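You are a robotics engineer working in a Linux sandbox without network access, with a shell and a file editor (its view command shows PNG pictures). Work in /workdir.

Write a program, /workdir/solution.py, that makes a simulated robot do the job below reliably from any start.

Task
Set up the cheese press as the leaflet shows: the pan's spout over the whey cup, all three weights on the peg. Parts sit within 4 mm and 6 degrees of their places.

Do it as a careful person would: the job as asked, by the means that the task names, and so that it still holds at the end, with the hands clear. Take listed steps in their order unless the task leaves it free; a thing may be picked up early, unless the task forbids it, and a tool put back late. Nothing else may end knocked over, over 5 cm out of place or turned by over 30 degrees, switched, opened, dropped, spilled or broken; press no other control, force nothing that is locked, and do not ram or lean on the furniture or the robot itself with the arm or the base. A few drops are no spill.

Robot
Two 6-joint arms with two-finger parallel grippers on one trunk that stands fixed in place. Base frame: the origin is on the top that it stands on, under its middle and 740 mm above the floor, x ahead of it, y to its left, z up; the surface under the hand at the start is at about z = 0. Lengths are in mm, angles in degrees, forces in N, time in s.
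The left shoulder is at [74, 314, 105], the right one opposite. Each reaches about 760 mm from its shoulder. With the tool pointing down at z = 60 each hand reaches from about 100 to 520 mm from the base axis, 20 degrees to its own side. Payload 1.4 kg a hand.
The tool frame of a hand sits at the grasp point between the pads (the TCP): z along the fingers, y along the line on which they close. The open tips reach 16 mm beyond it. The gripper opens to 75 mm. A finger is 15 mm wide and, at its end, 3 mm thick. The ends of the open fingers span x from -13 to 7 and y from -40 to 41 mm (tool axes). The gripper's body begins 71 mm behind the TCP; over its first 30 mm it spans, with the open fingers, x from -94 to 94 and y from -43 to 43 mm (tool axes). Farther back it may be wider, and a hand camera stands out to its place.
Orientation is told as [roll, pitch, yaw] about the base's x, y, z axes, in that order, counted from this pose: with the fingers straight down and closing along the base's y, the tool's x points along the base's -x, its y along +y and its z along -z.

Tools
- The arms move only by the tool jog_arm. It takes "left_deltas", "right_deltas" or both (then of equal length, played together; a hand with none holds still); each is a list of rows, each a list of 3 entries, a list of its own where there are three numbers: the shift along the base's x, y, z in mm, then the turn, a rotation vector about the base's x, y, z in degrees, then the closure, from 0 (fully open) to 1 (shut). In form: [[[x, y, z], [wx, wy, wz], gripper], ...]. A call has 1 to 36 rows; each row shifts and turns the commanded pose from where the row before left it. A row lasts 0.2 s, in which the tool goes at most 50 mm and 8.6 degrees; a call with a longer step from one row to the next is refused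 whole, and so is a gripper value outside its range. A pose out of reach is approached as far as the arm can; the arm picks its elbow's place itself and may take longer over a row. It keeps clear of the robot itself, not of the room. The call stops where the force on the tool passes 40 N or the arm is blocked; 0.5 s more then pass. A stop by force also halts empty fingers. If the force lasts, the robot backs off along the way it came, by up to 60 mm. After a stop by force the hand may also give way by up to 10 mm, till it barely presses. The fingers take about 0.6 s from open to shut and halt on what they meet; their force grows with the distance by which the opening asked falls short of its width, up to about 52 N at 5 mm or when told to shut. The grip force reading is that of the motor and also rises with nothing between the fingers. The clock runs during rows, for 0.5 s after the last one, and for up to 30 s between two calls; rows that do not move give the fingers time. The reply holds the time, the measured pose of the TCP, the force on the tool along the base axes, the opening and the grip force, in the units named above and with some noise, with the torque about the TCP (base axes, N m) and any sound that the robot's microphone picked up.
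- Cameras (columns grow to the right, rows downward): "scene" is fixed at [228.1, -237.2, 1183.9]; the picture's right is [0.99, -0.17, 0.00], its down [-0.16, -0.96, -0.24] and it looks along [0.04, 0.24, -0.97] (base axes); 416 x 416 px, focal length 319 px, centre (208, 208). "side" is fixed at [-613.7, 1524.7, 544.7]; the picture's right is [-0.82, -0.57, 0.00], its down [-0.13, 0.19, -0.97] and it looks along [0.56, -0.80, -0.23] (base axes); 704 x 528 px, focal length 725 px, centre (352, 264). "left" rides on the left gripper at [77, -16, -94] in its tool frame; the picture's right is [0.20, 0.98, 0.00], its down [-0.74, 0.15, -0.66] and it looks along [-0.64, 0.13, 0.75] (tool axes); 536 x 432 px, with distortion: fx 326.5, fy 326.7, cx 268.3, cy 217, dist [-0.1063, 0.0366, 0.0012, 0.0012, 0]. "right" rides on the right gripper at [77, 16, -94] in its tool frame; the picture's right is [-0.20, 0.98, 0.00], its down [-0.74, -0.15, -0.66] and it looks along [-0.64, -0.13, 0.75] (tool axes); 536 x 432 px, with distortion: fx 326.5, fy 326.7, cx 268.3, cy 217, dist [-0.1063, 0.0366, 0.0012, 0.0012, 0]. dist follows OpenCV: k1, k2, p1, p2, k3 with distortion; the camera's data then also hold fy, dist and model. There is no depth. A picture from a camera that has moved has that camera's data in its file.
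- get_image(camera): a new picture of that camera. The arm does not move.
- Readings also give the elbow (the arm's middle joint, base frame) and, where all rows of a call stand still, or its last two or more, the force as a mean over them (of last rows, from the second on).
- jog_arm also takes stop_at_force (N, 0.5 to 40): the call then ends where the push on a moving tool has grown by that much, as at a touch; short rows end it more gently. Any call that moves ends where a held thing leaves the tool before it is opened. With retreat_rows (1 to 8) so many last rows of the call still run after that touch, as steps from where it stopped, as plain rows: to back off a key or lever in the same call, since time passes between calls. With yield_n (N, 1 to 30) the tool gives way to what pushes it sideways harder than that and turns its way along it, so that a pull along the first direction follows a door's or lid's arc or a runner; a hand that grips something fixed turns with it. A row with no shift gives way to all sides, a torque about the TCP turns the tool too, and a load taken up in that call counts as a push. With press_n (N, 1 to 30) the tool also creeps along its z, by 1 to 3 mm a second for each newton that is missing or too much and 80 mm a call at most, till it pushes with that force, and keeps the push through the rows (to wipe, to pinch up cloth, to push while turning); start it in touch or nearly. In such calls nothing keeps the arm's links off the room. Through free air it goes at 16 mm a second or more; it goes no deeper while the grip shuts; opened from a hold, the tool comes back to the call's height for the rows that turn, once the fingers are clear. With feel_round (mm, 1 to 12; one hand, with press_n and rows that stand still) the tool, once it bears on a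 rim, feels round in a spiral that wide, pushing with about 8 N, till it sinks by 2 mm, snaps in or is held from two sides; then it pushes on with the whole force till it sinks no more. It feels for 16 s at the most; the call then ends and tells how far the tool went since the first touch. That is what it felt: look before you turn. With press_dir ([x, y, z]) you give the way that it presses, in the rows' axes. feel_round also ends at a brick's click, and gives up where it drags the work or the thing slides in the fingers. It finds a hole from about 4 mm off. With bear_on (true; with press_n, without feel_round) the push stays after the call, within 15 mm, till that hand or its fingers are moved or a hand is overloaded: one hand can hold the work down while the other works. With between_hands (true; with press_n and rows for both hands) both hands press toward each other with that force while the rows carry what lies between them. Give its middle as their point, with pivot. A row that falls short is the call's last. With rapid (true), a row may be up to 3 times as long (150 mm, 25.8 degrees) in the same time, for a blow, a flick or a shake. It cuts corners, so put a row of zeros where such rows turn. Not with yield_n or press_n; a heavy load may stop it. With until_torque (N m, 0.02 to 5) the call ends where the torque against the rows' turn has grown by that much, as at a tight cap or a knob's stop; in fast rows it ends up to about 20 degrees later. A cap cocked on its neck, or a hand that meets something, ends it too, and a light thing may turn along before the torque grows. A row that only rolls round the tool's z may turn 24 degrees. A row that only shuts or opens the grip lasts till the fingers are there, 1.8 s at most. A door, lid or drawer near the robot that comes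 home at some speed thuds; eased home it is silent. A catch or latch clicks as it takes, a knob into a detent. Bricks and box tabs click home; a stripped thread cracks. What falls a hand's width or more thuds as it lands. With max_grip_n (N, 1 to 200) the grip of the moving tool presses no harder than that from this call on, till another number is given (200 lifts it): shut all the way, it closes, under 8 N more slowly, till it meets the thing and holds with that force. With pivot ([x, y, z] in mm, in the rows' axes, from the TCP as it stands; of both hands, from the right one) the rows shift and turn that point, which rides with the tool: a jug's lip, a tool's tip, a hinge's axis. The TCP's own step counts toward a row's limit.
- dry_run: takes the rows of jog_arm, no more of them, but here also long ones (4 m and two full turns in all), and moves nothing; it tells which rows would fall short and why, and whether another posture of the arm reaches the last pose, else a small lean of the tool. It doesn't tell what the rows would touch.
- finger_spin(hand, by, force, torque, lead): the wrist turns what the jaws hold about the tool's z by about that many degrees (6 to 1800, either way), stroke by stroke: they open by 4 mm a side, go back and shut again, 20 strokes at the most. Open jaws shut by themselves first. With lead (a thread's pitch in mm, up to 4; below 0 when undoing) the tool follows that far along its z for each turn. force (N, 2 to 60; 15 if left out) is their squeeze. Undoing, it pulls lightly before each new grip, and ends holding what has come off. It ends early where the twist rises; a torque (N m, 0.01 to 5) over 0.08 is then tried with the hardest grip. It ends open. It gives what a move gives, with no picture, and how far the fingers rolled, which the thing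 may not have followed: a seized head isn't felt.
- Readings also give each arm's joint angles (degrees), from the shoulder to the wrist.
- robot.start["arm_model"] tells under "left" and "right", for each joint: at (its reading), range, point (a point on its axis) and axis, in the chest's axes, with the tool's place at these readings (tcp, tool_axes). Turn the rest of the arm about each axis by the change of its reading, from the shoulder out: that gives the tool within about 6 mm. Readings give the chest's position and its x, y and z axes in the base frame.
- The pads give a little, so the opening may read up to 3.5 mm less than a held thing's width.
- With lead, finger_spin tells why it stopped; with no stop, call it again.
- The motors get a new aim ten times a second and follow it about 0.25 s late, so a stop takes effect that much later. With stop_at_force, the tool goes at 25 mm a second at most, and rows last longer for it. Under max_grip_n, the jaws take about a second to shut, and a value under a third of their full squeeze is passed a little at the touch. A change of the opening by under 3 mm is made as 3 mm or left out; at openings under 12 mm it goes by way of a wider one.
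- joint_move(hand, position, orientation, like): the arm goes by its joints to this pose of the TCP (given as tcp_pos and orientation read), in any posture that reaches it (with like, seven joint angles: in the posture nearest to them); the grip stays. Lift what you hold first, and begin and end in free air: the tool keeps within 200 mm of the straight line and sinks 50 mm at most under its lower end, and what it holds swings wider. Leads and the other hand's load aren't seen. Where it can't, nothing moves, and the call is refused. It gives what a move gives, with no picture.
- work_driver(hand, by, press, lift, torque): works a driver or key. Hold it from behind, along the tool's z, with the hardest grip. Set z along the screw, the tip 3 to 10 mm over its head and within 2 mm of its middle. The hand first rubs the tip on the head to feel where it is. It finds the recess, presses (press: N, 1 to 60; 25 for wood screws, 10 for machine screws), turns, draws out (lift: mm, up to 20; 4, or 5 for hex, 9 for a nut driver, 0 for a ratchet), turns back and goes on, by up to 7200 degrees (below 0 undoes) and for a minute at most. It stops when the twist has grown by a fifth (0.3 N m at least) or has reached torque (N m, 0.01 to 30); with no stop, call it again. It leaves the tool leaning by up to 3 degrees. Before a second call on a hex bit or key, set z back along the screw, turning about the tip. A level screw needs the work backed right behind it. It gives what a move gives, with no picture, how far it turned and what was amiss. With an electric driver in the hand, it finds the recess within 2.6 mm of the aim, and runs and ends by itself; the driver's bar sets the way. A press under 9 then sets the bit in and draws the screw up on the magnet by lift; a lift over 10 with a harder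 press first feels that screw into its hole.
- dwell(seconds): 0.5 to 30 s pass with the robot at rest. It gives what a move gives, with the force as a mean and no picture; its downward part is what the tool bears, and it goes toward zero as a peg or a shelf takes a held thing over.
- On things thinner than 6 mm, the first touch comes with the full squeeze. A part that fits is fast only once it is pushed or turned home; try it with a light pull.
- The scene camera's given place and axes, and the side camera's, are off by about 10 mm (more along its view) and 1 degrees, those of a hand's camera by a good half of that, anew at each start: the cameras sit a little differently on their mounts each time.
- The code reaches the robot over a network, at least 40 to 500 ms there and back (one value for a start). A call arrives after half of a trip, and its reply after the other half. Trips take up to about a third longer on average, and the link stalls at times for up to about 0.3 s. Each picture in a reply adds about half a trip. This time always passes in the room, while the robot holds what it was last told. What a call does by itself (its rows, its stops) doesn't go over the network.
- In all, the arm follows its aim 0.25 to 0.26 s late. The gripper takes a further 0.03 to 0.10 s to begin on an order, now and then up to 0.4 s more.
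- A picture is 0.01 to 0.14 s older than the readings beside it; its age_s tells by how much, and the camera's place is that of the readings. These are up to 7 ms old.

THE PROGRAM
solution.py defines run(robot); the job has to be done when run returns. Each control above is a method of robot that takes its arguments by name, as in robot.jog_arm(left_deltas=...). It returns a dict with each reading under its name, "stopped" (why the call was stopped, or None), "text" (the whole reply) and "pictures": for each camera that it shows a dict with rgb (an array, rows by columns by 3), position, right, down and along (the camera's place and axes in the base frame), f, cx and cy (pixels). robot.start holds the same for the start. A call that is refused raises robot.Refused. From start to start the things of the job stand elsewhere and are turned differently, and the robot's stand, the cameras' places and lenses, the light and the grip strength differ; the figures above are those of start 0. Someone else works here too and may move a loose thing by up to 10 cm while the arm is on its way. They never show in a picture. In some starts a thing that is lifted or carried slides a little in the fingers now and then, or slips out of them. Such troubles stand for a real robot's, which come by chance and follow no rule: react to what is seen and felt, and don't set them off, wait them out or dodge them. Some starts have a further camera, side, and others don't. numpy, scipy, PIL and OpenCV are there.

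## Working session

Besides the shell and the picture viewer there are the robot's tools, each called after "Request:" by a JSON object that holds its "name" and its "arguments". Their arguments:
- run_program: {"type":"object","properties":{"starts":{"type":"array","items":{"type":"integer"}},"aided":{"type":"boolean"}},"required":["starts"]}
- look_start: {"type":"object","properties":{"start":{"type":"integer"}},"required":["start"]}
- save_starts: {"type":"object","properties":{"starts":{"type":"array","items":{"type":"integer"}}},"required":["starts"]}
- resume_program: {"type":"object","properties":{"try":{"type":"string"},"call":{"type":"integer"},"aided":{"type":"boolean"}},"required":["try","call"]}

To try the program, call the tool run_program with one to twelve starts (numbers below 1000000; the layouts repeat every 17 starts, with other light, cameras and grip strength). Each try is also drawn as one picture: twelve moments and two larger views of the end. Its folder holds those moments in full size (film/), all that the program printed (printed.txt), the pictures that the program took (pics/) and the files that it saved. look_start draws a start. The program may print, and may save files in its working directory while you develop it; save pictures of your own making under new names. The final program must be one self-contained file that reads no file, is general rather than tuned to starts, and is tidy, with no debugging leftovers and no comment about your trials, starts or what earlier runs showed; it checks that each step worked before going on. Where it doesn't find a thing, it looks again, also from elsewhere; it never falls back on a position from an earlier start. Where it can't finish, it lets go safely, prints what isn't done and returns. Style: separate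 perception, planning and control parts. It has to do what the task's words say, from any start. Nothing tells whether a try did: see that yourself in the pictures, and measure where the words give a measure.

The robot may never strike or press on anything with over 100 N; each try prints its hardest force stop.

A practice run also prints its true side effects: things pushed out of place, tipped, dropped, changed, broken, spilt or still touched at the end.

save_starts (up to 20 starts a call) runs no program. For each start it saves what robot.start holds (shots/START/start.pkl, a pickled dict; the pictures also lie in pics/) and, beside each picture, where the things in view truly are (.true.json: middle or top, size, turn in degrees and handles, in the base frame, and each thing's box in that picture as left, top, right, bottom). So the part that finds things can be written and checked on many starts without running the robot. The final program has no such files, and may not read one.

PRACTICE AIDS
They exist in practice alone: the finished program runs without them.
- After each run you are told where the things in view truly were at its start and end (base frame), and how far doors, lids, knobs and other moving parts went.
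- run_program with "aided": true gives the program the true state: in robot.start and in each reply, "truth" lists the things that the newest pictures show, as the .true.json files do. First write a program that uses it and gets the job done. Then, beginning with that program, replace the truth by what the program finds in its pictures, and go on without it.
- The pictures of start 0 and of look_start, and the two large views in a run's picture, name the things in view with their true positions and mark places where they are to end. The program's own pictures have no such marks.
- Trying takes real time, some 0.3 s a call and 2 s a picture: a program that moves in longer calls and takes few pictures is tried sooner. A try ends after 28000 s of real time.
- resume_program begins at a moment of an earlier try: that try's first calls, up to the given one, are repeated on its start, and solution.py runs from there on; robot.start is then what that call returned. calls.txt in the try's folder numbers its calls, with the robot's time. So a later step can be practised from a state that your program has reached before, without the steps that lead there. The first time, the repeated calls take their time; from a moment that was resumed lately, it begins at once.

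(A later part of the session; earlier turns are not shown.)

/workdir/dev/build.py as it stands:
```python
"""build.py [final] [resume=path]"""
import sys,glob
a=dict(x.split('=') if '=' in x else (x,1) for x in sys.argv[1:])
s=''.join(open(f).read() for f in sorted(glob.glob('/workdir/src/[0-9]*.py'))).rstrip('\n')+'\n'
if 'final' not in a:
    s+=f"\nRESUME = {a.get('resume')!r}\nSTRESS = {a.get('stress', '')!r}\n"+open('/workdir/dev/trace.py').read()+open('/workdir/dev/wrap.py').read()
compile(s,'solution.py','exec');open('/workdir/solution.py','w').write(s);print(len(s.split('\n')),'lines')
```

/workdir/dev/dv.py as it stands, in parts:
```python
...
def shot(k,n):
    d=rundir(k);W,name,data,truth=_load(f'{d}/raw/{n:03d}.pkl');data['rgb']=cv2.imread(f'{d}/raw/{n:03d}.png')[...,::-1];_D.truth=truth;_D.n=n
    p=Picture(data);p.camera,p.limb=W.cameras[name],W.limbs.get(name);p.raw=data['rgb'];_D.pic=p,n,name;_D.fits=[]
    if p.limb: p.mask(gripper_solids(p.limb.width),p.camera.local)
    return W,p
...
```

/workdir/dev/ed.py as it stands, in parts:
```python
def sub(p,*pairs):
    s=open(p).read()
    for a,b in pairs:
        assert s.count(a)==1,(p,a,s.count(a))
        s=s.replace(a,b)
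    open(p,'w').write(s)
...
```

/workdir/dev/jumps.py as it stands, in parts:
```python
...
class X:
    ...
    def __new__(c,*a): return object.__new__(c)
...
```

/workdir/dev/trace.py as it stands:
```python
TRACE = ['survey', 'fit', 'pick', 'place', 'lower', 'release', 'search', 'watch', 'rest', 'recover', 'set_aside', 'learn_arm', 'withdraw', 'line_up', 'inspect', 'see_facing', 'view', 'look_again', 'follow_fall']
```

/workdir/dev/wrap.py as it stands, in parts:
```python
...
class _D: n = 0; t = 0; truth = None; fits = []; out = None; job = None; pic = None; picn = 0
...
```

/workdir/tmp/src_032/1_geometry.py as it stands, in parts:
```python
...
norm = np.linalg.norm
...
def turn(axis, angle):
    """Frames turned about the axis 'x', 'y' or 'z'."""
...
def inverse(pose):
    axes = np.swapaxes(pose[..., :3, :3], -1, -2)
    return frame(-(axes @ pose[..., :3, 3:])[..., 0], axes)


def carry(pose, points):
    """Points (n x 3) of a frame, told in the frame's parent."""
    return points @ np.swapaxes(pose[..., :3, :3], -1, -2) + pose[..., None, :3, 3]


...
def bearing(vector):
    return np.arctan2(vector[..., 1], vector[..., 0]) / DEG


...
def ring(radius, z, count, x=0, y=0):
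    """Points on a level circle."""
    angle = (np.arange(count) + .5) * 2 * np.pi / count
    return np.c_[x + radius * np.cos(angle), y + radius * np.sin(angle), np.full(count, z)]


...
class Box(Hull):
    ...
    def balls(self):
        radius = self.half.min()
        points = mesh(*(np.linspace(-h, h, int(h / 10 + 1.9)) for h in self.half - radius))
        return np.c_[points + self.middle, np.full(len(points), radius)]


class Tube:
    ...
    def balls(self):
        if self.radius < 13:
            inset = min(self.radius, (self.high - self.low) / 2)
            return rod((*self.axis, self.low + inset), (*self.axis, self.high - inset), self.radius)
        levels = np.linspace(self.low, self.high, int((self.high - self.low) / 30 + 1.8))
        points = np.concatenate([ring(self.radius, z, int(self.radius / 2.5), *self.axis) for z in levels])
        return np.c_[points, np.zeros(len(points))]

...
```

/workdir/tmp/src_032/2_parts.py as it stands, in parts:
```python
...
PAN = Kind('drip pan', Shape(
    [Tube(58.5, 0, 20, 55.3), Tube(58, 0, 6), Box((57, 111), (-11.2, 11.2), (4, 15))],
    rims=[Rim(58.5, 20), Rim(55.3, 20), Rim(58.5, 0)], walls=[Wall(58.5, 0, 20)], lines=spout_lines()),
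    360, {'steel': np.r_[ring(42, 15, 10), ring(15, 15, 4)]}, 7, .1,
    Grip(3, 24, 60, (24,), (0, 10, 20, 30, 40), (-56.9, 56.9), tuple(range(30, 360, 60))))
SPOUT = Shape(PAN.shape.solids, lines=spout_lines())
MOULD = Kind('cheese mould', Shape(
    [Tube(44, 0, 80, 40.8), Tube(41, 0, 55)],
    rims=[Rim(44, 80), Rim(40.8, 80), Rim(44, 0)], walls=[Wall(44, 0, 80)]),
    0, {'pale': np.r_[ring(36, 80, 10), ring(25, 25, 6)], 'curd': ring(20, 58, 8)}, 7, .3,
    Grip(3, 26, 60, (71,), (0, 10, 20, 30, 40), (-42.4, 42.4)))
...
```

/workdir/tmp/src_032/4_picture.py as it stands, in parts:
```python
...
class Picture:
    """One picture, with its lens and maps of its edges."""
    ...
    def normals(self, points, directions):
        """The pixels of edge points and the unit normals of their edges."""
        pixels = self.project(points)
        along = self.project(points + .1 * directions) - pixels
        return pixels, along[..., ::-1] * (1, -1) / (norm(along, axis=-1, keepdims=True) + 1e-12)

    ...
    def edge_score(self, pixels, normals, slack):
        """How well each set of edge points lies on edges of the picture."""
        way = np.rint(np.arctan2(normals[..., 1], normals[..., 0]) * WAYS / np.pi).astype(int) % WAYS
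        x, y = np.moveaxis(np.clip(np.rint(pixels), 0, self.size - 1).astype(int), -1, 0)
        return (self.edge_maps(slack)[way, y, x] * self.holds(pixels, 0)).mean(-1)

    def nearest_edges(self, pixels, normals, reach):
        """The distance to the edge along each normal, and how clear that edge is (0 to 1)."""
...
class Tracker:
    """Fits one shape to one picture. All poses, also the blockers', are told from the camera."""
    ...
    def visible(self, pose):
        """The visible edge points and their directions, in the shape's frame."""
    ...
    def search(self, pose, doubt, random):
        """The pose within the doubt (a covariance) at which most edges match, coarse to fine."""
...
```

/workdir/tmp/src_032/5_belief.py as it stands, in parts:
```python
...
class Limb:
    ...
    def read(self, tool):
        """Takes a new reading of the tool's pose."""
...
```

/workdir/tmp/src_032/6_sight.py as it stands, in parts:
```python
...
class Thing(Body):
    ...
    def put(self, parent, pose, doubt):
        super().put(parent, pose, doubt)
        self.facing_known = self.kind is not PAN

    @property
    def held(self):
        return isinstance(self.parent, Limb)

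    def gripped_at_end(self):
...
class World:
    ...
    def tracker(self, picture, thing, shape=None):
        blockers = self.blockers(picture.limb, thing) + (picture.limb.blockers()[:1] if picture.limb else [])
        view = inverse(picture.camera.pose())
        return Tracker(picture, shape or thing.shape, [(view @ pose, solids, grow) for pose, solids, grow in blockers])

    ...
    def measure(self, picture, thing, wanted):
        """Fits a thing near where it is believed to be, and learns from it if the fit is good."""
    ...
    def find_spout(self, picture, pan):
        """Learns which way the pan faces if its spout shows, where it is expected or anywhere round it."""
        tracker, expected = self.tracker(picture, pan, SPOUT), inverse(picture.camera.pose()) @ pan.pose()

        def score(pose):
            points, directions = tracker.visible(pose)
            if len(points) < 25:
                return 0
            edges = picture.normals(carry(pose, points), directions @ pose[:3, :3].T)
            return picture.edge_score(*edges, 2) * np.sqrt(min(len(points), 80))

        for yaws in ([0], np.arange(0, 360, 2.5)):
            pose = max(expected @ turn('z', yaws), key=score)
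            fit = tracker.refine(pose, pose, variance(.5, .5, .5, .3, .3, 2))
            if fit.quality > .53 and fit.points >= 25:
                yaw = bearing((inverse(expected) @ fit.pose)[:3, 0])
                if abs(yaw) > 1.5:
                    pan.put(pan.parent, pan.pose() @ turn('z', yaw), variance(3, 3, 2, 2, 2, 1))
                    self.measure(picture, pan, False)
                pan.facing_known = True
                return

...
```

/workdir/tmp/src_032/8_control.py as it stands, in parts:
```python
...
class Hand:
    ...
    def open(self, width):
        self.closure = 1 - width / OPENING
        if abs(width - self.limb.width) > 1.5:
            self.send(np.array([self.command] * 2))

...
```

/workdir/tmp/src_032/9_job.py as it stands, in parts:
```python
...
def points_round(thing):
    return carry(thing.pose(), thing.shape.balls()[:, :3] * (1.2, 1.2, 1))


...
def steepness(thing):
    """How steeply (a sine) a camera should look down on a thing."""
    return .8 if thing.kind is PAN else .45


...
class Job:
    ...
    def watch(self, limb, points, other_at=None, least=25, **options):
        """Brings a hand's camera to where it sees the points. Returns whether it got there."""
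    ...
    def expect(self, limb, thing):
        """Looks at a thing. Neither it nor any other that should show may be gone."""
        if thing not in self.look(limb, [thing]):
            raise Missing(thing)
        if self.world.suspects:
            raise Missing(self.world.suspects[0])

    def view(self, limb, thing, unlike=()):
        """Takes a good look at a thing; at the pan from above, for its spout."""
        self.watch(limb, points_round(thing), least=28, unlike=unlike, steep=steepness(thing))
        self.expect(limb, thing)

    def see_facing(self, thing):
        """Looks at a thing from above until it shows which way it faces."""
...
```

```bash
cd /workdir; cat src/2_*.py | sed -n 1,220p
```

```text
# ======================================================================================
# The parts of the press, each in its own frame: origin in the middle of its foot, z up
# ======================================================================================

Rim = namedtuple('Rim', 'radius z x y', defaults=(0, 0))
Wall = namedtuple('Wall', 'radius low high x y flare', defaults=(0, 0, 0))


def loop(xs, ys, z):
    """The four sides of a level rectangle."""
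    corners = [(xs[i], ys[j], z) for i, j in ((0, 0), (1, 0), (1, 1), (0, 1), (0, 0))]
    return list(zip(corners, corners[1:]))


def box_lines(xs, ys, zs):
    uprights = [((x, y, zs[0]), (x, y, zs[1])) for x in xs for y in ys]
    return loop(xs, ys, zs[0]) + loop(xs, ys, zs[1]) + uprights


class Shape:
    """Solids that hide and collide, and the edges that show in a picture."""

    def __init__(self, solids, rims=(), walls=(), lines=()):
        self.solids, self.rims, self.walls, self.lines = solids, rims, walls, list(lines)
        corners = np.concatenate([s.corners for s in solids] or [np.reshape(self.lines, (-1, 3))])
        self.middle, self.half = (corners.min(0) + corners.max(0)) / 2, np.ptp(corners, axis=0) / 2
        self.reach = norm(corners - self.middle, axis=1).max()

    def distance(self, points):
        return np.min([solid.distance(points) for solid in self.solids], axis=0)

    def balls(self):
        return np.concatenate([solid.balls() for solid in self.solids])

    def outline(self, eye, step):
        """Points about a step apart on the edges as seen from the eye, and the edges' directions."""
        points, directions, lines = [], [], list(self.lines)
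        for radius, z, x, y in self.rims:
            spokes = ring(1, 0, max(8, int(2 * np.pi * radius / step)))
            points.append(spokes * radius + (x, y, z))
            directions.append(np.cross((0, 0, 1), spokes))
        for radius, low, high, x, y, flare in self.walls:
            toward = eye[:2] - (x, y)
            cosine = (radius + flare * (eye[2] - low) / (high - low)) / (norm(toward) + 1e-9)
            for angle in bearing(toward) * DEG + np.arccos(np.clip(cosine, -1, 1)) * np.array([-1, 1]):
                lines.append([(x + r * np.cos(angle), y + r * np.sin(angle), z)
                              for r, z in ((radius, low), (radius + flare, high))])
        for start, end in np.array(lines, float):
            along, length = end - start, norm(end - start)
            seen = norm(np.cross(along, start - eye)) / norm(start - eye)
            count = int(seen / step + .7)
            points.append(start + along * (np.arange(count)[:, None] + .5) / max(count, 1))
            directions.append(np.tile(along / length, (count, 1)))
        return np.concatenate(points), np.concatenate(directions)


def spout_lines():
    sides = [((59, s * y, z), (111, s * y, z - 1)) for s in (-1, 1) for y, z in ((11.2, 16), (8.2, 16), (11.2, 4))]
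    return sides + [((111, s * 11.2, 3), (111, s * 11.2, 15)) for s in (-1, 1)] + [((111, -11, 3), (111, 11, 3))]


HOLES = mesh((-72, 72), (-62, 62))
CUP_SEAT = 128

# period: the turn after which a part looks the same (0 if round). spots: points by their colours.
# A grip pinches at a height, aside of the axis (on a wall) or across it, with the tool leaning.
Kind = namedtuple('Kind', 'name shape period spots rest mass grip', defaults=(0, None))
Grip = namedtuple('Grip', 'width opening force heights leans aside headings',
                  defaults=((0,), tuple(range(0, 360, 10))))

BASE = Kind('base', Shape(
    [Box((-95, 95), (-85, 85), (0, 50)), Box((95, 168), (-40, 40), (0, 6)),
     Tube(65, 50, 52.8, 60), Tube(32, 6, 10.3, 26.4, CUP_SEAT)],
    rims=[Rim(8.2, 50, *hole) for hole in HOLES]
    + [Rim(59.9, 52.8), Rim(65.4, 52.8), Rim(65.2, 50), Rim(26.4, 10.3, CUP_SEAT), Rim(32, 10.3, CUP_SEAT)],
    lines=box_lines((-95, 95), (-85, 85), (0, 50)) + loop((95, 168), (-40, 40), 6) + loop((95, 168), (-40, 40), 0)),
    360, {'wood': np.r_[ring(76, 50, 12), ring(40, 50, 4)]}, 0)
CUP = Kind('whey cup', Shape(
    [Tube(24.4, 0, 20, 22), Tube(26.2, 20, 38, 23.5), Tube(27.9, 38, 40, 24.8), Tube(24, 0, 3)],
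    rims=[Rim(27.9, 40), Rim(24.8, 40), Rim(24.4, 0)], walls=[Wall(24.4, 0, 40, flare=3.5)]),
    0, {'blue': ring(18, 40, 10)}, 7, .03, Grip(55, 75, 14, (32,), (0, 10, 20, 30, 40)))
PAN = Kind('drip pan', Shape(
    [Tube(58.5, 0, 20, 55.3), Tube(58, 0, 6), Box((57, 111), (-11.2, 11.2), (4, 15))],
    rims=[Rim(58.5, 20), Rim(55.3, 20), Rim(58.5, 0)], walls=[Wall(58.5, 0, 20)], lines=spout_lines()),
    360, {'steel': np.r_[ring(42, 15, 10), ring(15, 15, 4)]}, 7, .1,
    Grip(3, 24, 60, (24,), (0, 10, 20, 30, 40), (-56.9, 56.9), tuple(range(30, 360, 60))))
SPOUT = Shape(PAN.shape.solids, lines=spout_lines())
MOULD = Kind('cheese mould', Shape(
    [Tube(44, 0, 80, 40.8), Tube(41, 0, 55)],
    rims=[Rim(44, 80), Rim(40.8, 80), Rim(44, 0)], walls=[Wall(44, 0, 80)]),
    0, {'pale': np.r_[ring(36, 80, 10), ring(25, 25, 6)], 'curd': ring(20, 58, 8)}, 7, .3,
    Grip(3, 26, 60, (71,), (0, 10, 20, 30, 40), (-42.4, 42.4)))
FOLLOWER = Kind('follower', Shape(
    [Tube(39, 1, 11), Tube(11, 11, 34), Tube(8, 34, 37)],
    rims=[Rim(39, 1.2), Rim(39, 11), Rim(11, 11.5), Rim(11, 34), Rim(8.1, 37)],
    walls=[Wall(39, 1, 11), Wall(11, 12, 34)]),
    0, {'wood': np.r_[ring(31, 11, 10), ring(10, 20, 3)]}, 7, .04, Grip(22, 44, 40, (30,), (0, 10, 20, 30, 40, 50)))
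BLOCK = Kind('pusher block', Shape(
    [Tube(26, 0, 45)], rims=[Rim(26, .6), Rim(25.7, 44.9)], walls=[Wall(26, .6, 44)]),
    0, {'wood': np.r_[ring(18, 45, 8), ring(15, 12, 5)]}, 7, .06, Grip(52, 68, 40, (29,), (0, 10, 20, 30, 40, 50)))
POST = Kind('guide post', Shape(
    [Tube(8, 3, 182), Tube(5, 0, 185)],
    rims=[Rim(8, 182), Rim(5, 185), Rim(8, 3), Rim(5, 0)], walls=[Wall(8, 3, 182)]),
    0, {'wood': np.linspace((0, 0, 40), (0, 0, 178), 14)}, 8, .025, Grip(16, 44, 60, (125, 140, 155), (20, 30, 40, 50)))
PLATE = Kind('pressing plate', Shape(
    [Box((-95, 95), (-80, 80), (0, 13.6)), Tube(7.8, 13, 102), Tube(5, 102, 105)],
    rims=[Rim(10.2, 13.6, *hole) for hole in HOLES] + [Rim(7.8, 13.6), Rim(7.8, 102), Rim(5, 105)],
    walls=[Wall(7.8, 14, 102)], lines=box_lines((-95, 95), (-80, 80), (0, 13.6))),
    180, {'wood': np.r_[ring(72, 14, 12), ring(35, 14, 4)]}, 8, .28, Grip(16, 50, 60, (70, 85), (30, 40, 45, 50, 55)))
WEIGHT = Kind('weight', Shape(
    [Tube(27, 1, 25, 11), Tube(26, 25, 26, 10.7), Tube(12, 0, 24, 8.8)],
    rims=[Rim(27, 1), Rim(26, 26), Rim(10.7, 26)], walls=[Wall(27, 1, 25)]),
    0, {'iron': np.r_[ring(19, 26, 10), ring(15, 8, 4)]}, 7, .41,
    Grip(54, 75, 60, (21,), (0, 10, 20, 30, 35, 40, 45, 50)))

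SOCKETS = np.arange(4) * 55.


def rack(xs, filled):
    """A row of sockets on a board, with or without posts in them."""
    solids = [Tube(15.7, 0, 24, 8.5, x) for x in xs] + [Tube(8, 0, 185, x=x) for x in xs if filled]
    rims = [Rim(r, z, x) for x in xs for r, z in ((15.7, 0), (15.7, 24), (8, 24)) + ((8, 183),) * filled]
    walls = [Wall(r, low, high, x) for x in xs for r, low, high in ((15.7, 0, 24),) + ((8, 24, 182),) * filled]
    return Shape(solids, rims, walls)


RACK = Kind('rack of posts', rack(SOCKETS, True), 360, {**POST.spots, 'dark': ring(14, 3, 8)}, 8)
```

```bash
cd /workdir; cat src/4_*.py; grep -n "def plan_views" -A75 src/7_*.py
```

```text
# ======================================================================================
# Perception: fitting an outline to one picture
# ======================================================================================

WAYS = 8
EDGE_CONTRAST = 5.
EDGE_NOISE = .7
SWELL = .3
SLACKS = (1, 2, 4, 8)
Fit = namedtuple('Fit', 'pose information quality points')


class Picture:
    """One picture, with its lens and maps of its edges."""

    def __init__(self, data):
        self.image = cv2.GaussianBlur(np.asarray(data['rgb'], np.float32), (0, 0), .7)
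        self.size = np.array(self.image.shape[1::-1])
        self.focal = np.array([data['f'], data.get('fy', data['f'])], float)
        self.centre = np.array([data['cx'], data['cy']], float)
        self.lens = np.array(data.get('dist', np.zeros(5)), float)
        axes = np.array([data['right'], data['down'], data['along']]).T
        self.told_pose = frame(data['position'], Rotation.from_matrix(axes).as_matrix())
        self.free = np.ones(self.image.shape[:2], np.float32)
        self.maps = {}

    def project(self, points):
        """The pixels of points that are told from the camera."""
        depth = np.maximum(points[..., 2], 1)
        x, y = points[..., 0] / depth, points[..., 1] / depth
        square = np.minimum(x * x + y * y, 2)
        k1, k2, p1, p2, k3 = self.lens
        radial = 1 + square * (k1 + square * (k2 + square * k3))
        return np.stack([x * radial + 2 * p1 * x * y + p2 * (square + 2 * x * x),
                         y * radial + 2 * p2 * x * y + p1 * (square + 2 * y * y)], -1) * self.focal + self.centre

    def normals(self, points, directions):
        """The pixels of edge points and the unit normals of their edges."""
        pixels = self.project(points)
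        along = self.project(points + .1 * directions) - pixels
        return pixels, along[..., ::-1] * (1, -1) / (norm(along, axis=-1, keepdims=True) + 1e-12)

    def holds(self, pixels, border=3):
        """Which pixels lie inside the picture."""
        return ((pixels > border) & (pixels < self.size - 1 - border)).all(-1)

    def mask(self, solids, eye):
        """Blanks what the solids hide; eye is the camera's pose in their frame."""
        pixels = mesh(range(2, self.size[1], 4), range(2, self.size[0], 4))[:, ::-1]
        matrix = np.array([[self.focal[0], 0, self.centre[0]], [0, self.focal[1], self.centre[1]], [0, 0, 1]])
        rays = cv2.undistortPoints(pixels[:, None].copy(), matrix, self.lens)[:, 0]
        far = carry(eye, np.c_[rays, np.ones(len(rays))] * 400)
        covered = np.any([solid.blocks(eye[:3, 3], far, 1.5) for solid in solids], axis=0)
        coarse = 1 - covered.reshape(len(range(2, self.size[1], 4)), -1).astype(np.float32)
        self.free, self.maps = cv2.resize(coarse, tuple(self.size)), {}

    def edge_maps(self, slack):
        """For each way of a normal, how much edge lies within the slack, less what is usual there."""
        if not self.maps:
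            dx, dy = (cv2.Scharr(self.image, cv2.CV_32F, *order) / 32 for order in ((1, 0), (0, 1)))
            a, b, c = (dx * dx).mean(2), (dx * dy).mean(2), (dy * dy).mean(2)
            power = (a + c) / 2 + np.hypot((a - c) / 2, b)
            way = np.arctan2(2 * b, a - c) / 2
            x, y = np.meshgrid(*(np.arange(n, dtype=np.float32) for n in self.size))
            beside = [cv2.remap(power, x + s * np.cos(way), y + s * np.sin(way), cv2.INTER_LINEAR) for s in (-1, 1)]
            strength = (power >= np.maximum(*beside)) * power / (power + EDGE_CONTRAST ** 2) * self.free
            self.maps[0] = [strength * np.cos(way - np.float32(i * np.pi / WAYS)) ** 16 for i in range(WAYS)]
        if slack not in self.maps:
            disc = cv2.getStructuringElement(cv2.MORPH_ELLIPSE, (max(3, slack + 1),) * 2)
            near = [cv2.GaussianBlur(cv2.dilate(m, disc), (0, 0), .3 + .45 * slack) for m in self.maps[0]]
            self.maps[slack] = np.array([m - cv2.blur(m, (12 + 5 * slack | 1,) * 2) for m in near])
        return self.maps[slack]

    def edge_score(self, pixels, normals, slack):
        """How well each set of edge points lies on edges of the picture."""
        way = np.rint(np.arctan2(normals[..., 1], normals[..., 0]) * WAYS / np.pi).astype(int) % WAYS
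        x, y = np.moveaxis(np.clip(np.rint(pixels), 0, self.size - 1).astype(int), -1, 0)
        return (self.edge_maps(slack)[way, y, x] * self.holds(pixels, 0)).mean(-1)

    def nearest_edges(self, pixels, normals, reach):
        """The distance to the edge along each normal, and how clear that edge is (0 to 1)."""
        steps = np.arange(-reach - 1, reach + 1.1, .5)
        at = pixels[:, None] + steps[:, None] * normals[:, None]
        along = normals[:, None, ::-1] * (1, -1)
        left, middle, right = (cv2.remap(self.image, (at + aside * along).astype(np.float32), None, cv2.INTER_CUBIC,
                                         borderMode=cv2.BORDER_REPLICATE) for aside in (-1, 0, 1))
        profile = (left + middle + right) / 3
        slope = np.sqrt(((profile[:, 2:] - profile[:, :-2]) ** 2).mean(2))
        square = np.maximum(slope ** 2 - ((left - right)[:, 1:-1] ** 2).mean(2), 0)[:, 1:-1]
        before, here, after, steps = slope[:, :-2], slope[:, 1:-1], slope[:, 2:], steps[2:-2]
        merit = ((here >= before) & (here > after)) * square ** .25 * np.exp(-(steps / reach) ** 2)
        best = np.arange(len(pixels)), merit.argmax(1)
        before, here, after = before[best], here[best], after[best]
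        offset = steps[best[1]] + .25 * (before - after) / np.minimum(before - 2 * here + after, -1e-6)
        clear = (merit[best] > 0) * square[best] / (here ** 2 + (.7 * EDGE_CONTRAST) ** 2)
        return np.where(clear > 0, offset, 0), clear


def hidden(eye, points, blockers):
    """Which points the blockers (pose, solids, growth) hide from the eye."""
    out = np.zeros(len(points), bool)
    ends = points + (eye - points) / norm(eye - points, axis=1, keepdims=True)
    for pose, solids, grow in blockers:
        back = inverse(pose)
        local_eye, local = carry(back, eye[None])[0], carry(back, ends)
        for solid in solids:
            out |= solid.blocks(local_eye, local, grow)
    return out


class Tracker:
    """Fits one shape to one picture. All poses, also the blockers', are told from the camera."""

    def __init__(self, picture, shape, blockers=()):
        self.picture, self.shape, self.blockers = picture, shape, list(blockers)

    def visible(self, pose):
        """The visible edge points and their directions, in the shape's frame."""
        pixel = max(norm(carry(pose, self.shape.middle[None])), 100) / self.picture.focal[0]
        step = np.clip(self.shape.reach / 10, 2 * pixel, 4 * pixel)
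        points, directions = self.shape.outline(inverse(pose)[:3, 3], step)
        seen = carry(pose, points)
        keep = self.picture.holds(self.picture.project(seen)) & (seen[:, 2] > 20)
        keep[keep] = ~hidden(np.zeros(3), seen[keep], [(pose, self.shape.solids, -.3)] + self.blockers)
        return points[keep], directions[keep]

    def linearise(self, pose, points, directions):
        """Pixels, normals, and how far each point moves along its normal for a twist of the shape."""
        pixels, normals = self.picture.normals(carry(pose, points), directions @ pose[:3, :3].T)
        moved = self.picture.project(carry(pose @ from_twist(.01 * np.eye(6)), points))
        return pixels, normals, ((moved - pixels) * normals).sum(-1).T / .01

    def search(self, pose, doubt, random):
        """The pose within the doubt (a covariance) at which most edges match, coarse to fine."""
        points, directions = self.visible(pose)
        if len(points) < 10:
            return pose
        some = np.unique(np.linspace(0, len(points) - 1, 160).astype(int))
        points, directions = points[some], directions[some]
        _, normals, rates = self.linearise(pose, points, directions)
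        root = np.linalg.cholesky(doubt + 1e-8 * np.eye(6))
        _, scatter, turned = np.linalg.svd(rates @ root / np.sqrt(len(points)), full_matrices=False)
        if scatter[0] < .6:
            return pose
        basis = root @ turned.T
        start = next((s for s in SLACKS if np.prod(np.maximum(2 * scatter / s, 1)) < 250), SLACKS[-1])
        best, width = np.zeros((1, 6)), np.where(scatter > start / 3, 1.4, 0)
        for slack in [start] + [s for s in SLACKS[::-1] if s <= start] + [1]:
            count = 1500 if len(best) == 1 else 500
            tries = np.r_[best, best[np.arange(count) % len(best)] + width * random.normal(size=(count, 6))]
            pixels = self.picture.project(carry(pose @ from_twist(tries @ basis.T), points))
            score = self.picture.edge_score(pixels, normals, slack) - .003 * (tries ** 2).sum(1)
            best = tries[np.argsort(-score)[:4 + 3 * slack]]
            width = np.minimum(.45 * slack / (scatter + 1e-9), .6)
        return pose @ from_twist(basis @ best[0])

    def refine(self, pose, expected, doubt):
        """Robust least squares on the nearest edges, held to the expected pose by its doubt.

        A seventh unknown lets the whole outline swell or shrink, as blur and shading make it do.
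        """
        prior, swell = np.linalg.inv(block_diag(doubt + 1e-8 * np.eye(6), SWELL ** 2)), 0
        for round_, reach in enumerate((3, 2.5, 2, 1.5, 1.5)):
            if round_ in (0, 2):
                points, directions = self.visible(pose)
                if len(points) < 10:
                    return Fit(expected, np.zeros((6, 6)), 0, len(points))
            pixels, normals, rates = self.linearise(pose, points, directions)
            outward = np.sign(((pixels - pixels.mean(0)) * normals).sum(1, keepdims=True))
            offset, clear = self.picture.nearest_edges(pixels + swell * outward * normals, normals, reach)
            rates, weight = np.c_[rates, outward], clear / (1 + (offset / (.45 * reach)) ** 2) ** 2 / EDGE_NOISE ** 2
            data = rates.T @ (rates * weight[:, None])
            pull = rates.T @ (weight * offset) - prior @ np.r_[to_twist(inverse(expected) @ pose), swell]
            step = np.linalg.solve(data + prior, pull)
            pose, swell = pose @ from_twist(step[:6]), swell + step[6]
        information = data[:6, :6] - np.outer(data[6, :6], data[6, :6]) / (data + prior)[6, 6]
        return Fit(pose, information, np.mean(clear / (1 + (offset / .9) ** 4)), len(points))

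    def fit(self, expected, doubt, random):
        """The best of a few searches; the wider the doubt, the more of them."""
        count = 1 + 2 * (np.trace(doubt[:3, :3]) > 15 ** 2)
        fits = [self.refine(self.search(expected, doubt, random), expected, doubt) for _ in range(count)]
        return max(fits, key=lambda fit: fit.quality * np.sqrt(fit.points))


303:def plan_views(world, limb, points, other_at, least=25, unlike=(), distance=230, doubt=None, steep=.45):
304-    """Joint angles, best first, from which the hand's camera sees the points.
305-
306-    Views are preferred that are steep enough (a sine), unlike earlier ones, and across the doubt about a place.
307-    """
308-    space, target = Space(world, limb, OPENING, other_at=other_at), points.mean(0)
309-    joints = world.random.uniform((-70, -45, 34, -82, 28, -112), (85, 75, 140, 82, 152, 112), (120000, 6))
310-    joints = np.r_[[limb.joints()], joints + limb.errors[0]]
311-    tools = limb.kinematics.tool(joints)
312-    cameras = tools @ limb.camera.local
313-    seen, offset = carry(inverse(cameras), target[None])[:, 0], cameras[:, :3, 3] - target
314-    aside, far = norm(seen[:, :2] / np.maximum(seen[:, 2:], 1) - (0, -.25), axis=1), norm(offset, axis=1)
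315-    value = -np.abs(far - distance) / 300 - aside - 2 * np.maximum(steep - offset[:, 2] / far, 0)
316-    value -= norm(joints - limb.joints(), axis=1) / 400
317-    for earlier in unlike:
318-        value += np.minimum(norm(joints - earlier, axis=1), 70) / 70
319-    if doubt is not None:
320-        left = (offset[:, :2] ** 2).sum(1) / (offset @ np.linalg.inv(doubt) * offset).sum(1)
321-        value -= 1.5 * np.sqrt(left) / spread(doubt)
322-    framing = np.flatnonzero((aside < .5) & (tools[:, 2, 3] > 70) & (tools[:, 2, 2] < -.2))
323-    views = []
324-    for batch in np.array_split(framing[np.argsort(-value[framing])], len(framing) // 200 + 1):
325-        rating = space.rate(tools[None, batch], least, least + 15)
326-        for i, rated in list(zip(batch[rating > -np.inf], rating[rating > -np.inf]))[:25]:
327-            share = world.share_seen(limb, tools[i], points)
328-            views += [(value[i] + .3 * rated + 2.5 * share, i)] * int(share > .15)
329-        if len(views) >= 15:
330-            break
331-    return [joints[i] for _, i in sorted(views, reverse=True)]
332-
333-
334-def plan_route(space, start, goal, random, wanted=28):
335-    """Joint angles through which straight joint moves lead from start to goal, keeping their distance."""
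336-    tool, ends = space.limb.kinematics.tool, np.array([start, goal])
337-    end_places, end_gaps = tool(ends)[:, :3, 3], space.gaps(ends)
338-    end_gaps = np.minimum(end_gaps, np.maximum(end_gaps.min(1, keepdims=True), 4))
339-    slant = max(10, tilt(tool(ends) @ space.held.local).max() + 3) if space.held else 0
340-
341-    def passable(joints):
342-        tools = tool(joints)
343-        ramps = end_gaps - 1.5 + .3 * norm(tools[:, None, :3, 3] - end_places, axis=2, keepdims=True)
344-        level = tilt(tools @ space.held.local) < slant if space.held else True
345-        return (space.gaps(joints) > np.minimum(ramps.min(1), gap)).all(1) & level
346-
347-    def advance(a, b):
348-        """Gives b if the way there is clear, and else a point well short of the obstacle."""
349-        steps = np.linspace(a, b, int(norm(b - a) / 2) + 2)
350-        for first in range(1, len(steps), 16):
351-            free = passable(steps[first:first + 16])
352-            if not free.all():
353-                return steps[int(.7 * (first + free.argmin() - 1))]
354-        return b
355-
356-    for gap in wanted * np.array([1, .6, .3]):
357-        if advance(start, goal) is goal:
358-            return ends
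359-        vias = via_points(space, ends, random)
360-        route = grow_trees(ends, vias[passable(vias)], advance)
361-        if route:
362-            return straighten(route, advance)
363-    raise OutOfReach('no route')
364-
365-
366-def effort(step):
367-    """The length of a joint move, in which the wrist counts less."""
368-    return norm(step * (1, 1, 1, .5, .4, .4), axis=-1)
369-
370-
371-def via_points(space, ends, random, count=400):
372-    """Joint angles above and around the direct way, with the load upright; mostly the nearer ones first."""
373-    kinematics = space.limb.kinematics
374-    share = np.clip(random.uniform(-.3, 1.3, (count, 1)), 0, 1)
375-    tools = kinematics.tool(ends[0] + share * (ends[1] - ends[0]))
376-    radial, size = bearing(tools[:, :3, 3] - kinematics.shoulder), random.uniform(.1, 1, count)
377-    moves = turn('z', radial) @ shift(*(size * random.uniform((-300, -130, -20), (70, 130, 300), (count, 3)).T))
378-    if space.held:
```

```bash
cd /workdir; for i in $(seq 55); do if grep -q "^steep" /tmp/bash_jobs.1000/8c9336ea7bda/stdout; then break; fi; sleep 10; done; cat /tmp/bash_jobs.1000/8c9336ea7bda/stdout /tmp/bash_jobs.1000/8c9336ea7bda/stderr
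```

```text
src/4_picture.py:9:SLACKS = (1, 2, 4, 8)
```

```bash
cd /workdir; kill -- -$(cat /tmp/bash_jobs.1000/8c9336ea7bda/pid); cat dev/dv.py; ls runs | wc -l; ls runs | cut -c1-3 | sort | uniq -c | tail -20; for d in runs/02[1-9]* runs/03*; do [ -f $d/out.txt ] && grep -c "^  spout" $d/out.txt; done | paste -sd+ | bc
```

```text
"""src + wrapper helpers for loading snapshots"""
import glob as _g, os as _o
_o.environ.setdefault('OPENBLAS_NUM_THREADS','1')
for _f in sorted(_g.glob('/workdir/src/[0-9]*.py')): exec(compile(open(_f).read(),_f,'exec'))
RESUME=None;STRESS='';TRACE=[]
exec(compile(open('/workdir/dev/wrap.py').read(),'wrap','exec'))
_D.out=sys.stdout;load=_load;D=_D;flush=_flush;short=_short;err=_err
_fc=_U.find_class
_U.find_class=lambda s,m,n: globals()[n] if m.startswith('<') else pickle.Unpickler.find_class(s,m,n)
def rundir(k): return sorted(_g.glob(f'/workdir/runs/*{k}*'))[-1]
def shot(k,n):
    d=rundir(k);W,name,data,truth=_load(f'{d}/raw/{n:03d}.pkl');data['rgb']=cv2.imread(f'{d}/raw/{n:03d}.png')[...,::-1];_D.truth=truth;_D.n=n
    p=Picture(data);p.camera,p.limb=W.cameras[name],W.limbs.get(name);p.raw=data['rgb'];_D.pic=p,n,name;_D.fits=[]
    if p.limb: p.mask(gripper_solids(p.limb.width),p.camera.local)
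    return W,p
def show():
    n=_D.pic[1];os.chdir('/workdir/tmp');os.makedirs('ov',exist_ok=True);_flush();cv2.imwrite('a.png',cv2.imread(f'ov/{n:03d}.jpg'))
187
     12 017
     12 018
     12 019
      1 020
     12 021
      8 022
      6 023
      6 024
     12 025
      1 026
      8 027
     12 028
     10 029
      9 031
     12 032
      1 033
     12 034
      2 035
      1 036
      1 037bash: bc: command not found
```

```bash
cd /workdir; cat > dev/pancache.py <<'EOF'
"""cache of pictures in which the pan is near its seat: pose of the pan from the camera at its true turn"""
exec(open('/workdir/dev/dv.py').read())
import re,time
from multiprocessing import Pool
_log=lambda *a:None
def cases():
    out=[]
    for d in sorted(_g.glob('/workdir/runs/0*_start*')):
        if int(d.split('/')[-1][:3])<21 or not os.path.exists(d+'/out.txt'): continue
        L=open(d+'/out.txt').read().split('\n');sp=False
        for l in L:
            if l.startswith('  spout'): sp=True
            elif ' see ' in l:
                if sp: out.append((d,int(re.search(r'#(\d+)',l).group(1))))
                sp=False
    return out
def one(c):
    d,n=c
    try: W,p=shot(d.split('/')[-1],n)
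    except Exception as e: return
    T={t['name']:t for t in _D.truth or []}
    if 'drip pan' not in T or 'cheese press base' not in T: return
    P=[t for t in W.things if t.kind is PAN][0];B=W.things[0]
    if not (P.parent and norm(P.pose()[:2,3]-B.pose()[:2,3])<25): return
    if any(t.kind is MOULD and (t.parent is not None) for t in W.things): return
    true=(T['drip pan']['yaw']-T['cheese press base']['yaw']+180)%360-180
    off=p.camera.pose()[:3,3]-carry(P.pose(),np.array([(80,0,10.)]))[0];steep=off[2]/norm(off)
    kind='own' if P.parent is p.limb else 'other' if P.held else 'free'
    rel=lambda:bearing((inverse(B.pose())@P.pose())[:3,0])
    before=rel()-true
    W.measure(p,B,False)
    P.local=P.local@turn('z',true-rel())
    W.find_spout=lambda *a:None
    if not W.measure(p,P,True): return
    tr=W.tracker(p,P,SPOUT)
    pose=inverse(p.camera.pose())@P.pose()@turn('z',true-rel())
    return dict(d=d,n=n,kind=kind,steep=steep,pose=pose,blockers=tr.blockers,image=p.image.astype(np.float16),free=p.free.astype(np.float16),focal=p.focal,centre=p.centre,lens=p.lens,before=before,true=true,pts=len(tr.visible(pose)[0]))
if __name__=='__main__':
    C=cases();print(len(C),flush=True);t=time.time()
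    R=[r for r in Pool(2).map(one,C[::int(os.environ.get('STEP',1))],4) if r]
    pickle.dump(R,open('/workdir/tmp/pancache.pkl','wb'));print(len(R),time.time()-t)
EOF
STEP=40 timeout 500 python3 dev/pancache.py
```

```text
1368
11 3.725691556930542
```

```bash
cd /workdir; timeout 560 python3 dev/pancache.py; ls -la tmp/pancache.pkl; df -h /workdir | tail -1
```

```text
1368
550 148.55142378807068
-rw-r--r-- 1 agent agent 1025537091 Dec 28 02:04 tmp/pancache.pkl
/dev/vda        252G   23G   59G  29% /
```

```bash
cd /workdir; cat > dev/panprof.py <<'EOF'
exec(open('/workdir/dev/dv.py').read())
R=pickle.load(open('/workdir/tmp/pancache.pkl','rb'))
Y=np.arange(-12,12.1,.5);out=[]
for r in R:
    p=Picture.__new__(Picture);p.image=r['image'].astype(np.float32);p.free=r['free'].astype(np.float32);p.size=np.array(p.image.shape[1::-1]);p.focal,p.centre,p.lens,p.maps=r['focal'],r['centre'],r['lens'],{}
    tr=Tracker(p,SPOUT,r['blockers']);prof=[]
    if r['pts']>=15:
      for y in Y:
        pose=r['pose']@turn('z',y);pts,dirs=tr.visible(pose)
        if len(pts)<5: prof.append((len(pts),0,0,0));continue
        px,nm=p.normals(carry(pose,pts),dirs@pose[:3,:3].T)
        o,c=p.nearest_edges(px,nm,1.5)
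        prof.append((len(pts),p.edge_score(px,nm,1),p.edge_score(px,nm,2),np.mean(c/(1+(o/.9)**4))))
    else: prof=np.zeros((len(Y),4))
    out.append({k:r[k] for k in('d','n','kind','steep','before','true','pts')}|dict(prof=np.array(prof),far=norm(r['pose'][:3,3])))
pickle.dump(out,open('/workdir/tmp/panprof.pkl','wb'))
EOF
time timeout 570 python3 dev/panprof.py
```

```text
real	2m36.691s
user	2m30.459s
sys	0m3.024s
```

```bash
cd /workdir; cat > tmp/pp.py <<'EOF'
import pickle,numpy as np
R=pickle.load(open('/workdir/tmp/panprof.pkl','rb'));Y=np.arange(-12,12.1,.5)
from scipy.ndimage import gaussian_filter1d as g
for kind in('own','other','free'):
  for lo,hi in((0,.5),(.5,.72),(.72,1.01)):
    S=[r for r in R if r['kind']==kind and lo<=r['steep']<hi]
    V=[r for r in S if r['pts']>=25]
    if not S: continue
    print(kind,lo,hi,'n',len(S),'visible',len(V),'before err pct',np.round(np.percentile([abs((r['before']+180)%360-180) for r in S],(50,90,100)),1))
    if not V: continue
    for nm,f in(('s1',lambda p:p[:,1]),('s2',lambda p:p[:,2]),('q',lambda p:p[:,3]),('s1+s2',lambda p:p[:,1]+p[:,2]),('s1+q',lambda p:p[:,1]+p[:,3]),('g s1',lambda p:g(p[:,1],2)),('g q',lambda p:g(p[:,3],2))):
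        E=np.array([Y[np.argmax(f(r['prof'])*np.sqrt(np.minimum(r['prof'][:,0],80))*(r['prof'][:,0]>=25))] for r in V])
        print('    %-6s'%nm,'med',np.median(abs(E)),'>1.5:',(abs(E)>1.5).sum(),'>2.5:',(abs(E)>2.5).sum(),'>4:',(abs(E)>4).sum())
EOF
python3 tmp/pp.py
```

```text
own 0 0.5 n 97 visible 44 before err pct [1.  6.2 8.2]
    s1     med 0.5 >1.5: 2 >2.5: 1 >4: 0
    s2     med 0.5 >1.5: 2 >2.5: 1 >4: 0
    q      med 0.5 >1.5: 2 >2.5: 0 >4: 0
    s1+s2  med 0.5 >1.5: 1 >2.5: 0 >4: 0
    s1+q   med 0.5 >1.5: 2 >2.5: 0 >4: 0
    g s1   med 0.75 >1.5: 6 >2.5: 4 >4: 1
    g q    med 0.5 >1.5: 2 >2.5: 1 >4: 0
own 0.5 0.72 n 38 visible 23 before err pct [0.2 2.4 4.2]
    s1     med 0.5 >1.5: 0 >2.5: 0 >4: 0
    s2     med 0.5 >1.5: 0 >2.5: 0 >4: 0
    q      med 0.5 >1.5: 0 >2.5: 0 >4: 0
    s1+s2  med 0.5 >1.5: 0 >2.5: 0 >4: 0
    s1+q   med 0.5 >1.5: 0 >2.5: 0 >4: 0
    g s1   med 0.5 >1.5: 1 >2.5: 0 >4: 0
    g q    med 0.5 >1.5: 0 >2.5: 0 >4: 0
own 0.72 1.01 n 60 visible 57 before err pct [0.4 1.4 5.3]
    s1     med 0.5 >1.5: 0 >2.5: 0 >4: 0
    s2     med 0.5 >1.5: 0 >2.5: 0 >4: 0
    q      med 0.5 >1.5: 1 >2.5: 0 >4: 0
    s1+s2  med 0.5 >1.5: 0 >2.5: 0 >4: 0
    s1+q   med 0.5 >1.5: 0 >2.5: 0 >4: 0
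    g s1   med 0.5 >1.5: 1 >2.5: 0 >4: 0
    g q    med 0.5 >1.5: 0 >2.5: 0 >4: 0
other 0 0.5 n 8 visible 8 before err pct [0.3 0.5 0.6]
    s1     med 0.5 >1.5: 0 >2.5: 0 >4: 0
    s2     med 0.5 >1.5: 0 >2.5: 0 >4: 0
    q      med 0.25 >1.5: 0 >2.5: 0 >4: 0
    s1+s2  med 0.5 >1.5: 0 >2.5: 0 >4: 0
    s1+q   med 0.25 >1.5: 0 >2.5: 0 >4: 0
    g s1   med 0.0 >1.5: 0 >2.5: 0 >4: 0
    g q    med 0.5 >1.5: 0 >2.5: 0 >4: 0
other 0.5 0.72 n 26 visible 18 before err pct [0.4 0.9 1.6]
    s1     med 0.5 >1.5: 1 >2.5: 0 >4: 0
    s2     med 0.5 >1.5: 1 >2.5: 0 >4: 0
    q      med 0.5 >1.5: 1 >2.5: 0 >4: 0
    s1+s2  med 0.5 >1.5: 1 >2.5: 0 >4: 0
    s1+q   med 0.5 >1.5: 1 >2.5: 0 >4: 0
    g s1   med 0.25 >1.5: 1 >2.5: 0 >4: 0
    g q    med 0.25 >1.5: 1 >2.5: 0 >4: 0
other 0.72 1.01 n 159 visible 109 before err pct [0.8 4.3 8.9]
    s1     med 0.5 >1.5: 0 >2.5: 0 >4: 0
    s2     med 0.5 >1.5: 0 >2.5: 0 >4: 0
    q      med 0.5 >1.5: 0 >2.5: 0 >4: 0
    s1+s2  med 0.5 >1.5: 0 >2.5: 0 >4: 0
    s1+q   med 0.5 >1.5: 0 >2.5: 0 >4: 0
    g s1   med 0.5 >1.5: 0 >2.5: 0 >4: 0
    g q    med 0.5 >1.5: 0 >2.5: 0 >4: 0
free 0 0.5 n 12 visible 5 before err pct [0.6 1.1 1.2]
    s1     med 2.0 >1.5: 3 >2.5: 1 >4: 0
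    s2     med 2.0 >1.5: 3 >2.5: 2 >4: 0
    q      med 2.0 >1.5: 3 >2.5: 2 >4: 0
    s1+s2  med 2.0 >1.5: 3 >2.5: 1 >4: 0
    s1+q   med 2.0 >1.5: 3 >2.5: 2 >4: 0
    g s1   med 2.5 >1.5: 3 >2.5: 0 >4: 0
    g q    med 2.5 >1.5: 3 >2.5: 1 >4: 0
free 0.5 0.72 n 32 visible 30 before err pct [0.6 1.2 6.6]
    s1     med 0.5 >1.5: 0 >2.5: 0 >4: 0
    s2     med 0.5 >1.5: 0 >2.5: 0 >4: 0
    q      med 0.5 >1.5: 0 >2.5: 0 >4: 0
    s1+s2  med 0.5 >1.5: 0 >2.5: 0 >4: 0
    s1+q   med 0.5 >1.5: 0 >2.5: 0 >4: 0
    g s1   med 0.5 >1.5: 0 >2.5: 0 >4: 0
    g q    med 0.5 >1.5: 0 >2.5: 0 >4: 0
free 0.72 1.01 n 118 visible 99 before err pct [0.4 1.1 3.6]
    s1     med 0.5 >1.5: 0 >2.5: 0 >4: 0
    s2     med 0.5 >1.5: 0 >2.5: 0 >4: 0
    q      med 0.5 >1.5: 1 >2.5: 0 >4: 0
    s1+s2  med 0.5 >1.5: 0 >2.5: 0 >4: 0
    s1+q   med 0.5 >1.5: 0 >2.5: 0 >4: 0
    g s1   med 0.5 >1.5: 0 >2.5: 0 >4: 0
    g q    med 0.5 >1.5: 0 >2.5: 0 >4: 0
```

```bash
cd /workdir; cat dev/ed.py; cat > tmp/e1.py <<'EOF'
exec(open('/workdir/dev/ed.py').read())
sub('/workdir/src/6_sight.py',
 ("""        super().put(parent, pose, doubt)
        self.facing_known = self.kind is not PAN
""","""        super().put(parent, pose, doubt)
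        self.doubt_facing()

    def doubt_facing(self):
        \"\"\"The pan is round: which way it faces is known only once its spout has been seen.\"\"\"
        self.facing_known = self.kind is not PAN
"""),
 ('''"""Learns which way the pan faces if its spout shows, where it is expected or anywhere round it."""''',
  '''"""Learns which way the pan faces if its spout shows, near where it is expected or anywhere round it."""'''),
 ("for yaws in ([0], np.arange(0, 360, 2.5)):","for yaws in (np.arange(-10, 10.1, .5), np.arange(0, 360, 2.5)):"))
sub('/workdir/src/9_job.py',
 ("""    return carry(thing.pose(), thing.shape.balls()[:, :3] * (1.2, 1.2, 1))
""","""    points = thing.shape.balls()[:, :3] * (1.2, 1.2, 1)
    return carry(thing.pose(), np.r_[points, ring(12, 18, 12, 90)] if thing.kind is PAN else points)
"""),
 ("""        self.watch(limb, points_round(thing), least=28, unlike=unlike, steep=steepness(thing))
        self.expect(limb, thing)
""","""        self.watch(limb, points_round(thing), least=28, unlike=unlike, steep=steepness(thing))
        thing.doubt_facing()
        self.expect(limb, thing)
"""))
EOF
ls src; python3 tmp/e1.py; diff -r src tmp/src_032; python3 - <<'EOF'
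exec(open('/workdir/dev/dv.py').read())
print(PAN.shape.balls().round(0))
EOF
```

```text
def sub(p,*pairs):
    s=open(p).read()
    for a,b in pairs:
        assert s.count(a)==1,(p,a,s.count(a))
        s=s.replace(a,b)
    open(p,'w').write(s)
def cut(p,a,b,new):
    s=open(p).read();i=s.index(a);j=s.index(b,i) if b else len(s);open(p,'w').write(s[:i]+new+s[j:])
1_geometry.py
2_parts.py
3_robot.py
4_picture.py
5_belief.py
6_sight.py
7_planning.py
8_control.py
9_job.py
diff -r src/6_sight.py tmp/src_032/6_sight.py
96,99d95
<         self.doubt_facing()
< 
<     def doubt_facing(self):
<         """The pan is round: which way it faces is known only once its spout has been seen."""
308c304
<         """Learns which way the pan faces if its spout shows, near where it is expected or anywhere round it."""
---
>         """Learns which way the pan faces if its spout shows, where it is expected or anywhere round it."""
318c314
<         for yaws in (np.arange(-10, 10.1, .5), np.arange(0, 360, 2.5)):
---
>         for yaws in ([0], np.arange(0, 360, 2.5)):
diff -r src/9_job.py tmp/src_032/9_job.py
34,35c34
<     points = thing.shape.balls()[:, :3] * (1.2, 1.2, 1)
<     return carry(thing.pose(), np.r_[points, ring(12, 18, 12, 90)] if thing.kind is PAN else points)
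---
>     return carry(thing.pose(), thing.shape.balls()[:, :3] * (1.2, 1.2, 1))
316d314
<         thing.doubt_facing()
[[ 58.   8.   0.   0.]
 [ 54.  23.   0.   0.]
 [ 45.  37.   0.   0.]
 [ 34.  48.   0.   0.]
 [ 20.  55.   0.   0.]
 [  4.  58.   0.   0.]
 [-12.  57.   0.   0.]
 [-27.  52.   0.   0.]
 [-40.  43.   0.   0.]
 [-50.  30.   0.   0.]
 [-56.  16.   0.   0.]
 [-58.   0.   0.   0.]
 [-56. -16.   0.   0.]
 [-50. -30.   0.   0.]
 [-40. -43.   0.   0.]
 [-27. -52.   0.   0.]
 [-12. -57.   0.   0.]
 [  4. -58.   0.   0.]
 [ 20. -55.   0.   0.]
 [ 34. -48.   0.   0.]
 [ 45. -37.   0.   0.]
 [ 54. -23.   0.   0.]
 [ 58.  -8.   0.   0.]
 [ 58.   8.  20.   0.]
 [ 54.  23.  20.   0.]
 [ 45.  37.  20.   0.]
 [ 34.  48.  20.   0.]
 [ 20.  55.  20.   0.]
 [  4.  58.  20.   0.]
 [-12.  57.  20.   0.]
 [-27.  52.  20.   0.]
 [-40.  43.  20.   0.]
 [-50.  30.  20.   0.]
 [-56.  16.  20.   0.]
 [-58.   0.  20.   0.]
 [-56. -16.  20.   0.]
 [-50. -30.  20.   0.]
 [-40. -43.  20.   0.]
 [-27. -52.  20.   0.]
 [-12. -57.  20.   0.]
 [  4. -58.  20.   0.]
 [ 20. -55.  20.   0.]
 [ 34. -48.  20.   0.]
 [ 45. -37.  20.   0.]
 [ 54. -23.  20.   0.]
 [ 58.  -8.  20.   0.]
 [ 57.   8.   0.   0.]
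 [ 53.  23.   0.   0.]
 [ 45.  37.   0.   0.]
 [ 33.  47.   0.   0.]
 [ 19.  55.   0.   0.]
 [  4.  58.   0.   0.]
 [-12.  57.   0.   0.]
 [-27.  51.   0.   0.]
 [-40.  42.   0.   0.]
 [-50.  30.   0.   0.]
 [-56.  16.   0.   0.]
 [-58.   0.   0.   0.]
 [-56. -16.   0.   0.]
 [-50. -30.   0.   0.]
 [-40. -42.   0.   0.]
 [-27. -51.   0.   0.]
 [-12. -57.   0.   0.]
 [  4. -58.   0.   0.]
 [ 19. -55.   0.   0.]
 [ 33. -47.   0.   0.]
 [ 45. -37.   0.   0.]
 [ 53. -23.   0.   0.]
 [ 57.  -8.   0.   0.]
 [ 57.   8.   6.   0.]
 [ 53.  23.   6.   0.]
 [ 45.  37.   6.   0.]
 [ 33.  47.   6.   0.]
 [ 19.  55.   6.   0.]
 [  4.  58.   6.   0.]
 [-12.  57.   6.   0.]
 [-27.  51.   6.   0.]
 [-40.  42.   6.   0.]
 [-50.  30.   6.   0.]
 [-56.  16.   6.   0.]
 [-58.   0.   6.   0.]
 [-56. -16.   6.   0.]
 [-50. -30.   6.   0.]
 [-40. -42.   6.   0.]
 [-27. -51.   6.   0.]
 [-12. -57.   6.   0.]
 [  4. -58.   6.   0.]
 [ 19. -55.   6.   0.]
 [ 33. -47.   6.   0.]
 [ 45. -37.   6.   0.]
 [ 53. -23.   6.   0.]
 [ 57.  -8.   6.   0.]
 [ 62.  -6.  10.   6.]
 [ 62.   6.  10.   6.]
 [ 77.  -6.  10.   6.]
 [ 77.   6.  10.   6.]
 [ 91.  -6.  10.   6.]
 [ 91.   6.  10.   6.]
 [106.  -6.  10.   6.]
 [106.   6.  10.   6.]]
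```

```bash
cd /workdir; rm tmp/pancache.pkl; python3 - <<'EOF'
exec(open('/workdir/dev/ed.py').read())
sub('/workdir/src/9_job.py',("ring(12, 18, 12, 90)] if thing","ring(12, 18, 40, 90)] if thing"))
EOF
time timeout 570 python3 dev/panyaw.py v
```

```text
52 pts [16.  35.7 75.5 94. ] err>2: [1 5 3 3 4] >3: [0 0 0 2 4] median [0.2 0.6 0.5 0.5 0.6]
('/021_start219', 133, 22, [2.6, 2.6, 2.6, 2.6, 5.1])
('/021_start221', 171, 16, [-0.2, -2.3, 2.4, -4.9, 5.0])
('/023_start236', 122, 21, [0.1, -2.3, 0.2, 0.2, 4.9])
('/024_start246', 166, 66, [-0.1, -2.2, -1.1, -1.2, -1.2])
('/024_start247', 173, 20, [-0.0, -2.5, 2.6, -5.0, 4.9])
real	1m10.145s
user	2m16.748s
sys	0m0.504s
```

```bash
cd /workdir; python3 dev/build.py final; python3 dev/lint.py | tail -5; cp solution.py tmp/final_038.py; rm -rf tmp/src_038; cp -r src tmp/src_038; diff solution.py tmp/final_032.py
```

```text
2317 lines
unused def run
[(1719, 'def open(self, width):'), (1912, 'self.hands[limb].open(OPENING)'), (2311, "print(f'Stopped: {trouble}.')"), (2314, "print('Not in place:', ', '.join(thing.kind.name for thing, _ in job.t"), (2316, "print('The cheese press is set up.')")]
858,861d857
<         self.doubt_facing()
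< 
<     def doubt_facing(self):
<         """The pan is round: which way it faces is known only once its spout has been seen."""
1070c1066
<         """Learns which way the pan faces if its spout shows, near where it is expected or anywhere round it."""
---
>         """Learns which way the pan faces if its spout shows, where it is expected or anywhere round it."""
1080c1076
<         for yaws in (np.arange(-10, 10.1, .5), np.arange(0, 360, 2.5)):
---
>         for yaws in ([0], np.arange(0, 360, 2.5)):
1775,1776c1771
<     points = thing.shape.balls()[:, :3] * (1.2, 1.2, 1)
<     return carry(thing.pose(), np.r_[points, ring(12, 18, 40, 90)] if thing.kind is PAN else points)
---
>     return carry(thing.pose(), thing.shape.balls()[:, :3] * (1.2, 1.2, 1))
2057d2051
<         thing.doubt_facing()
```

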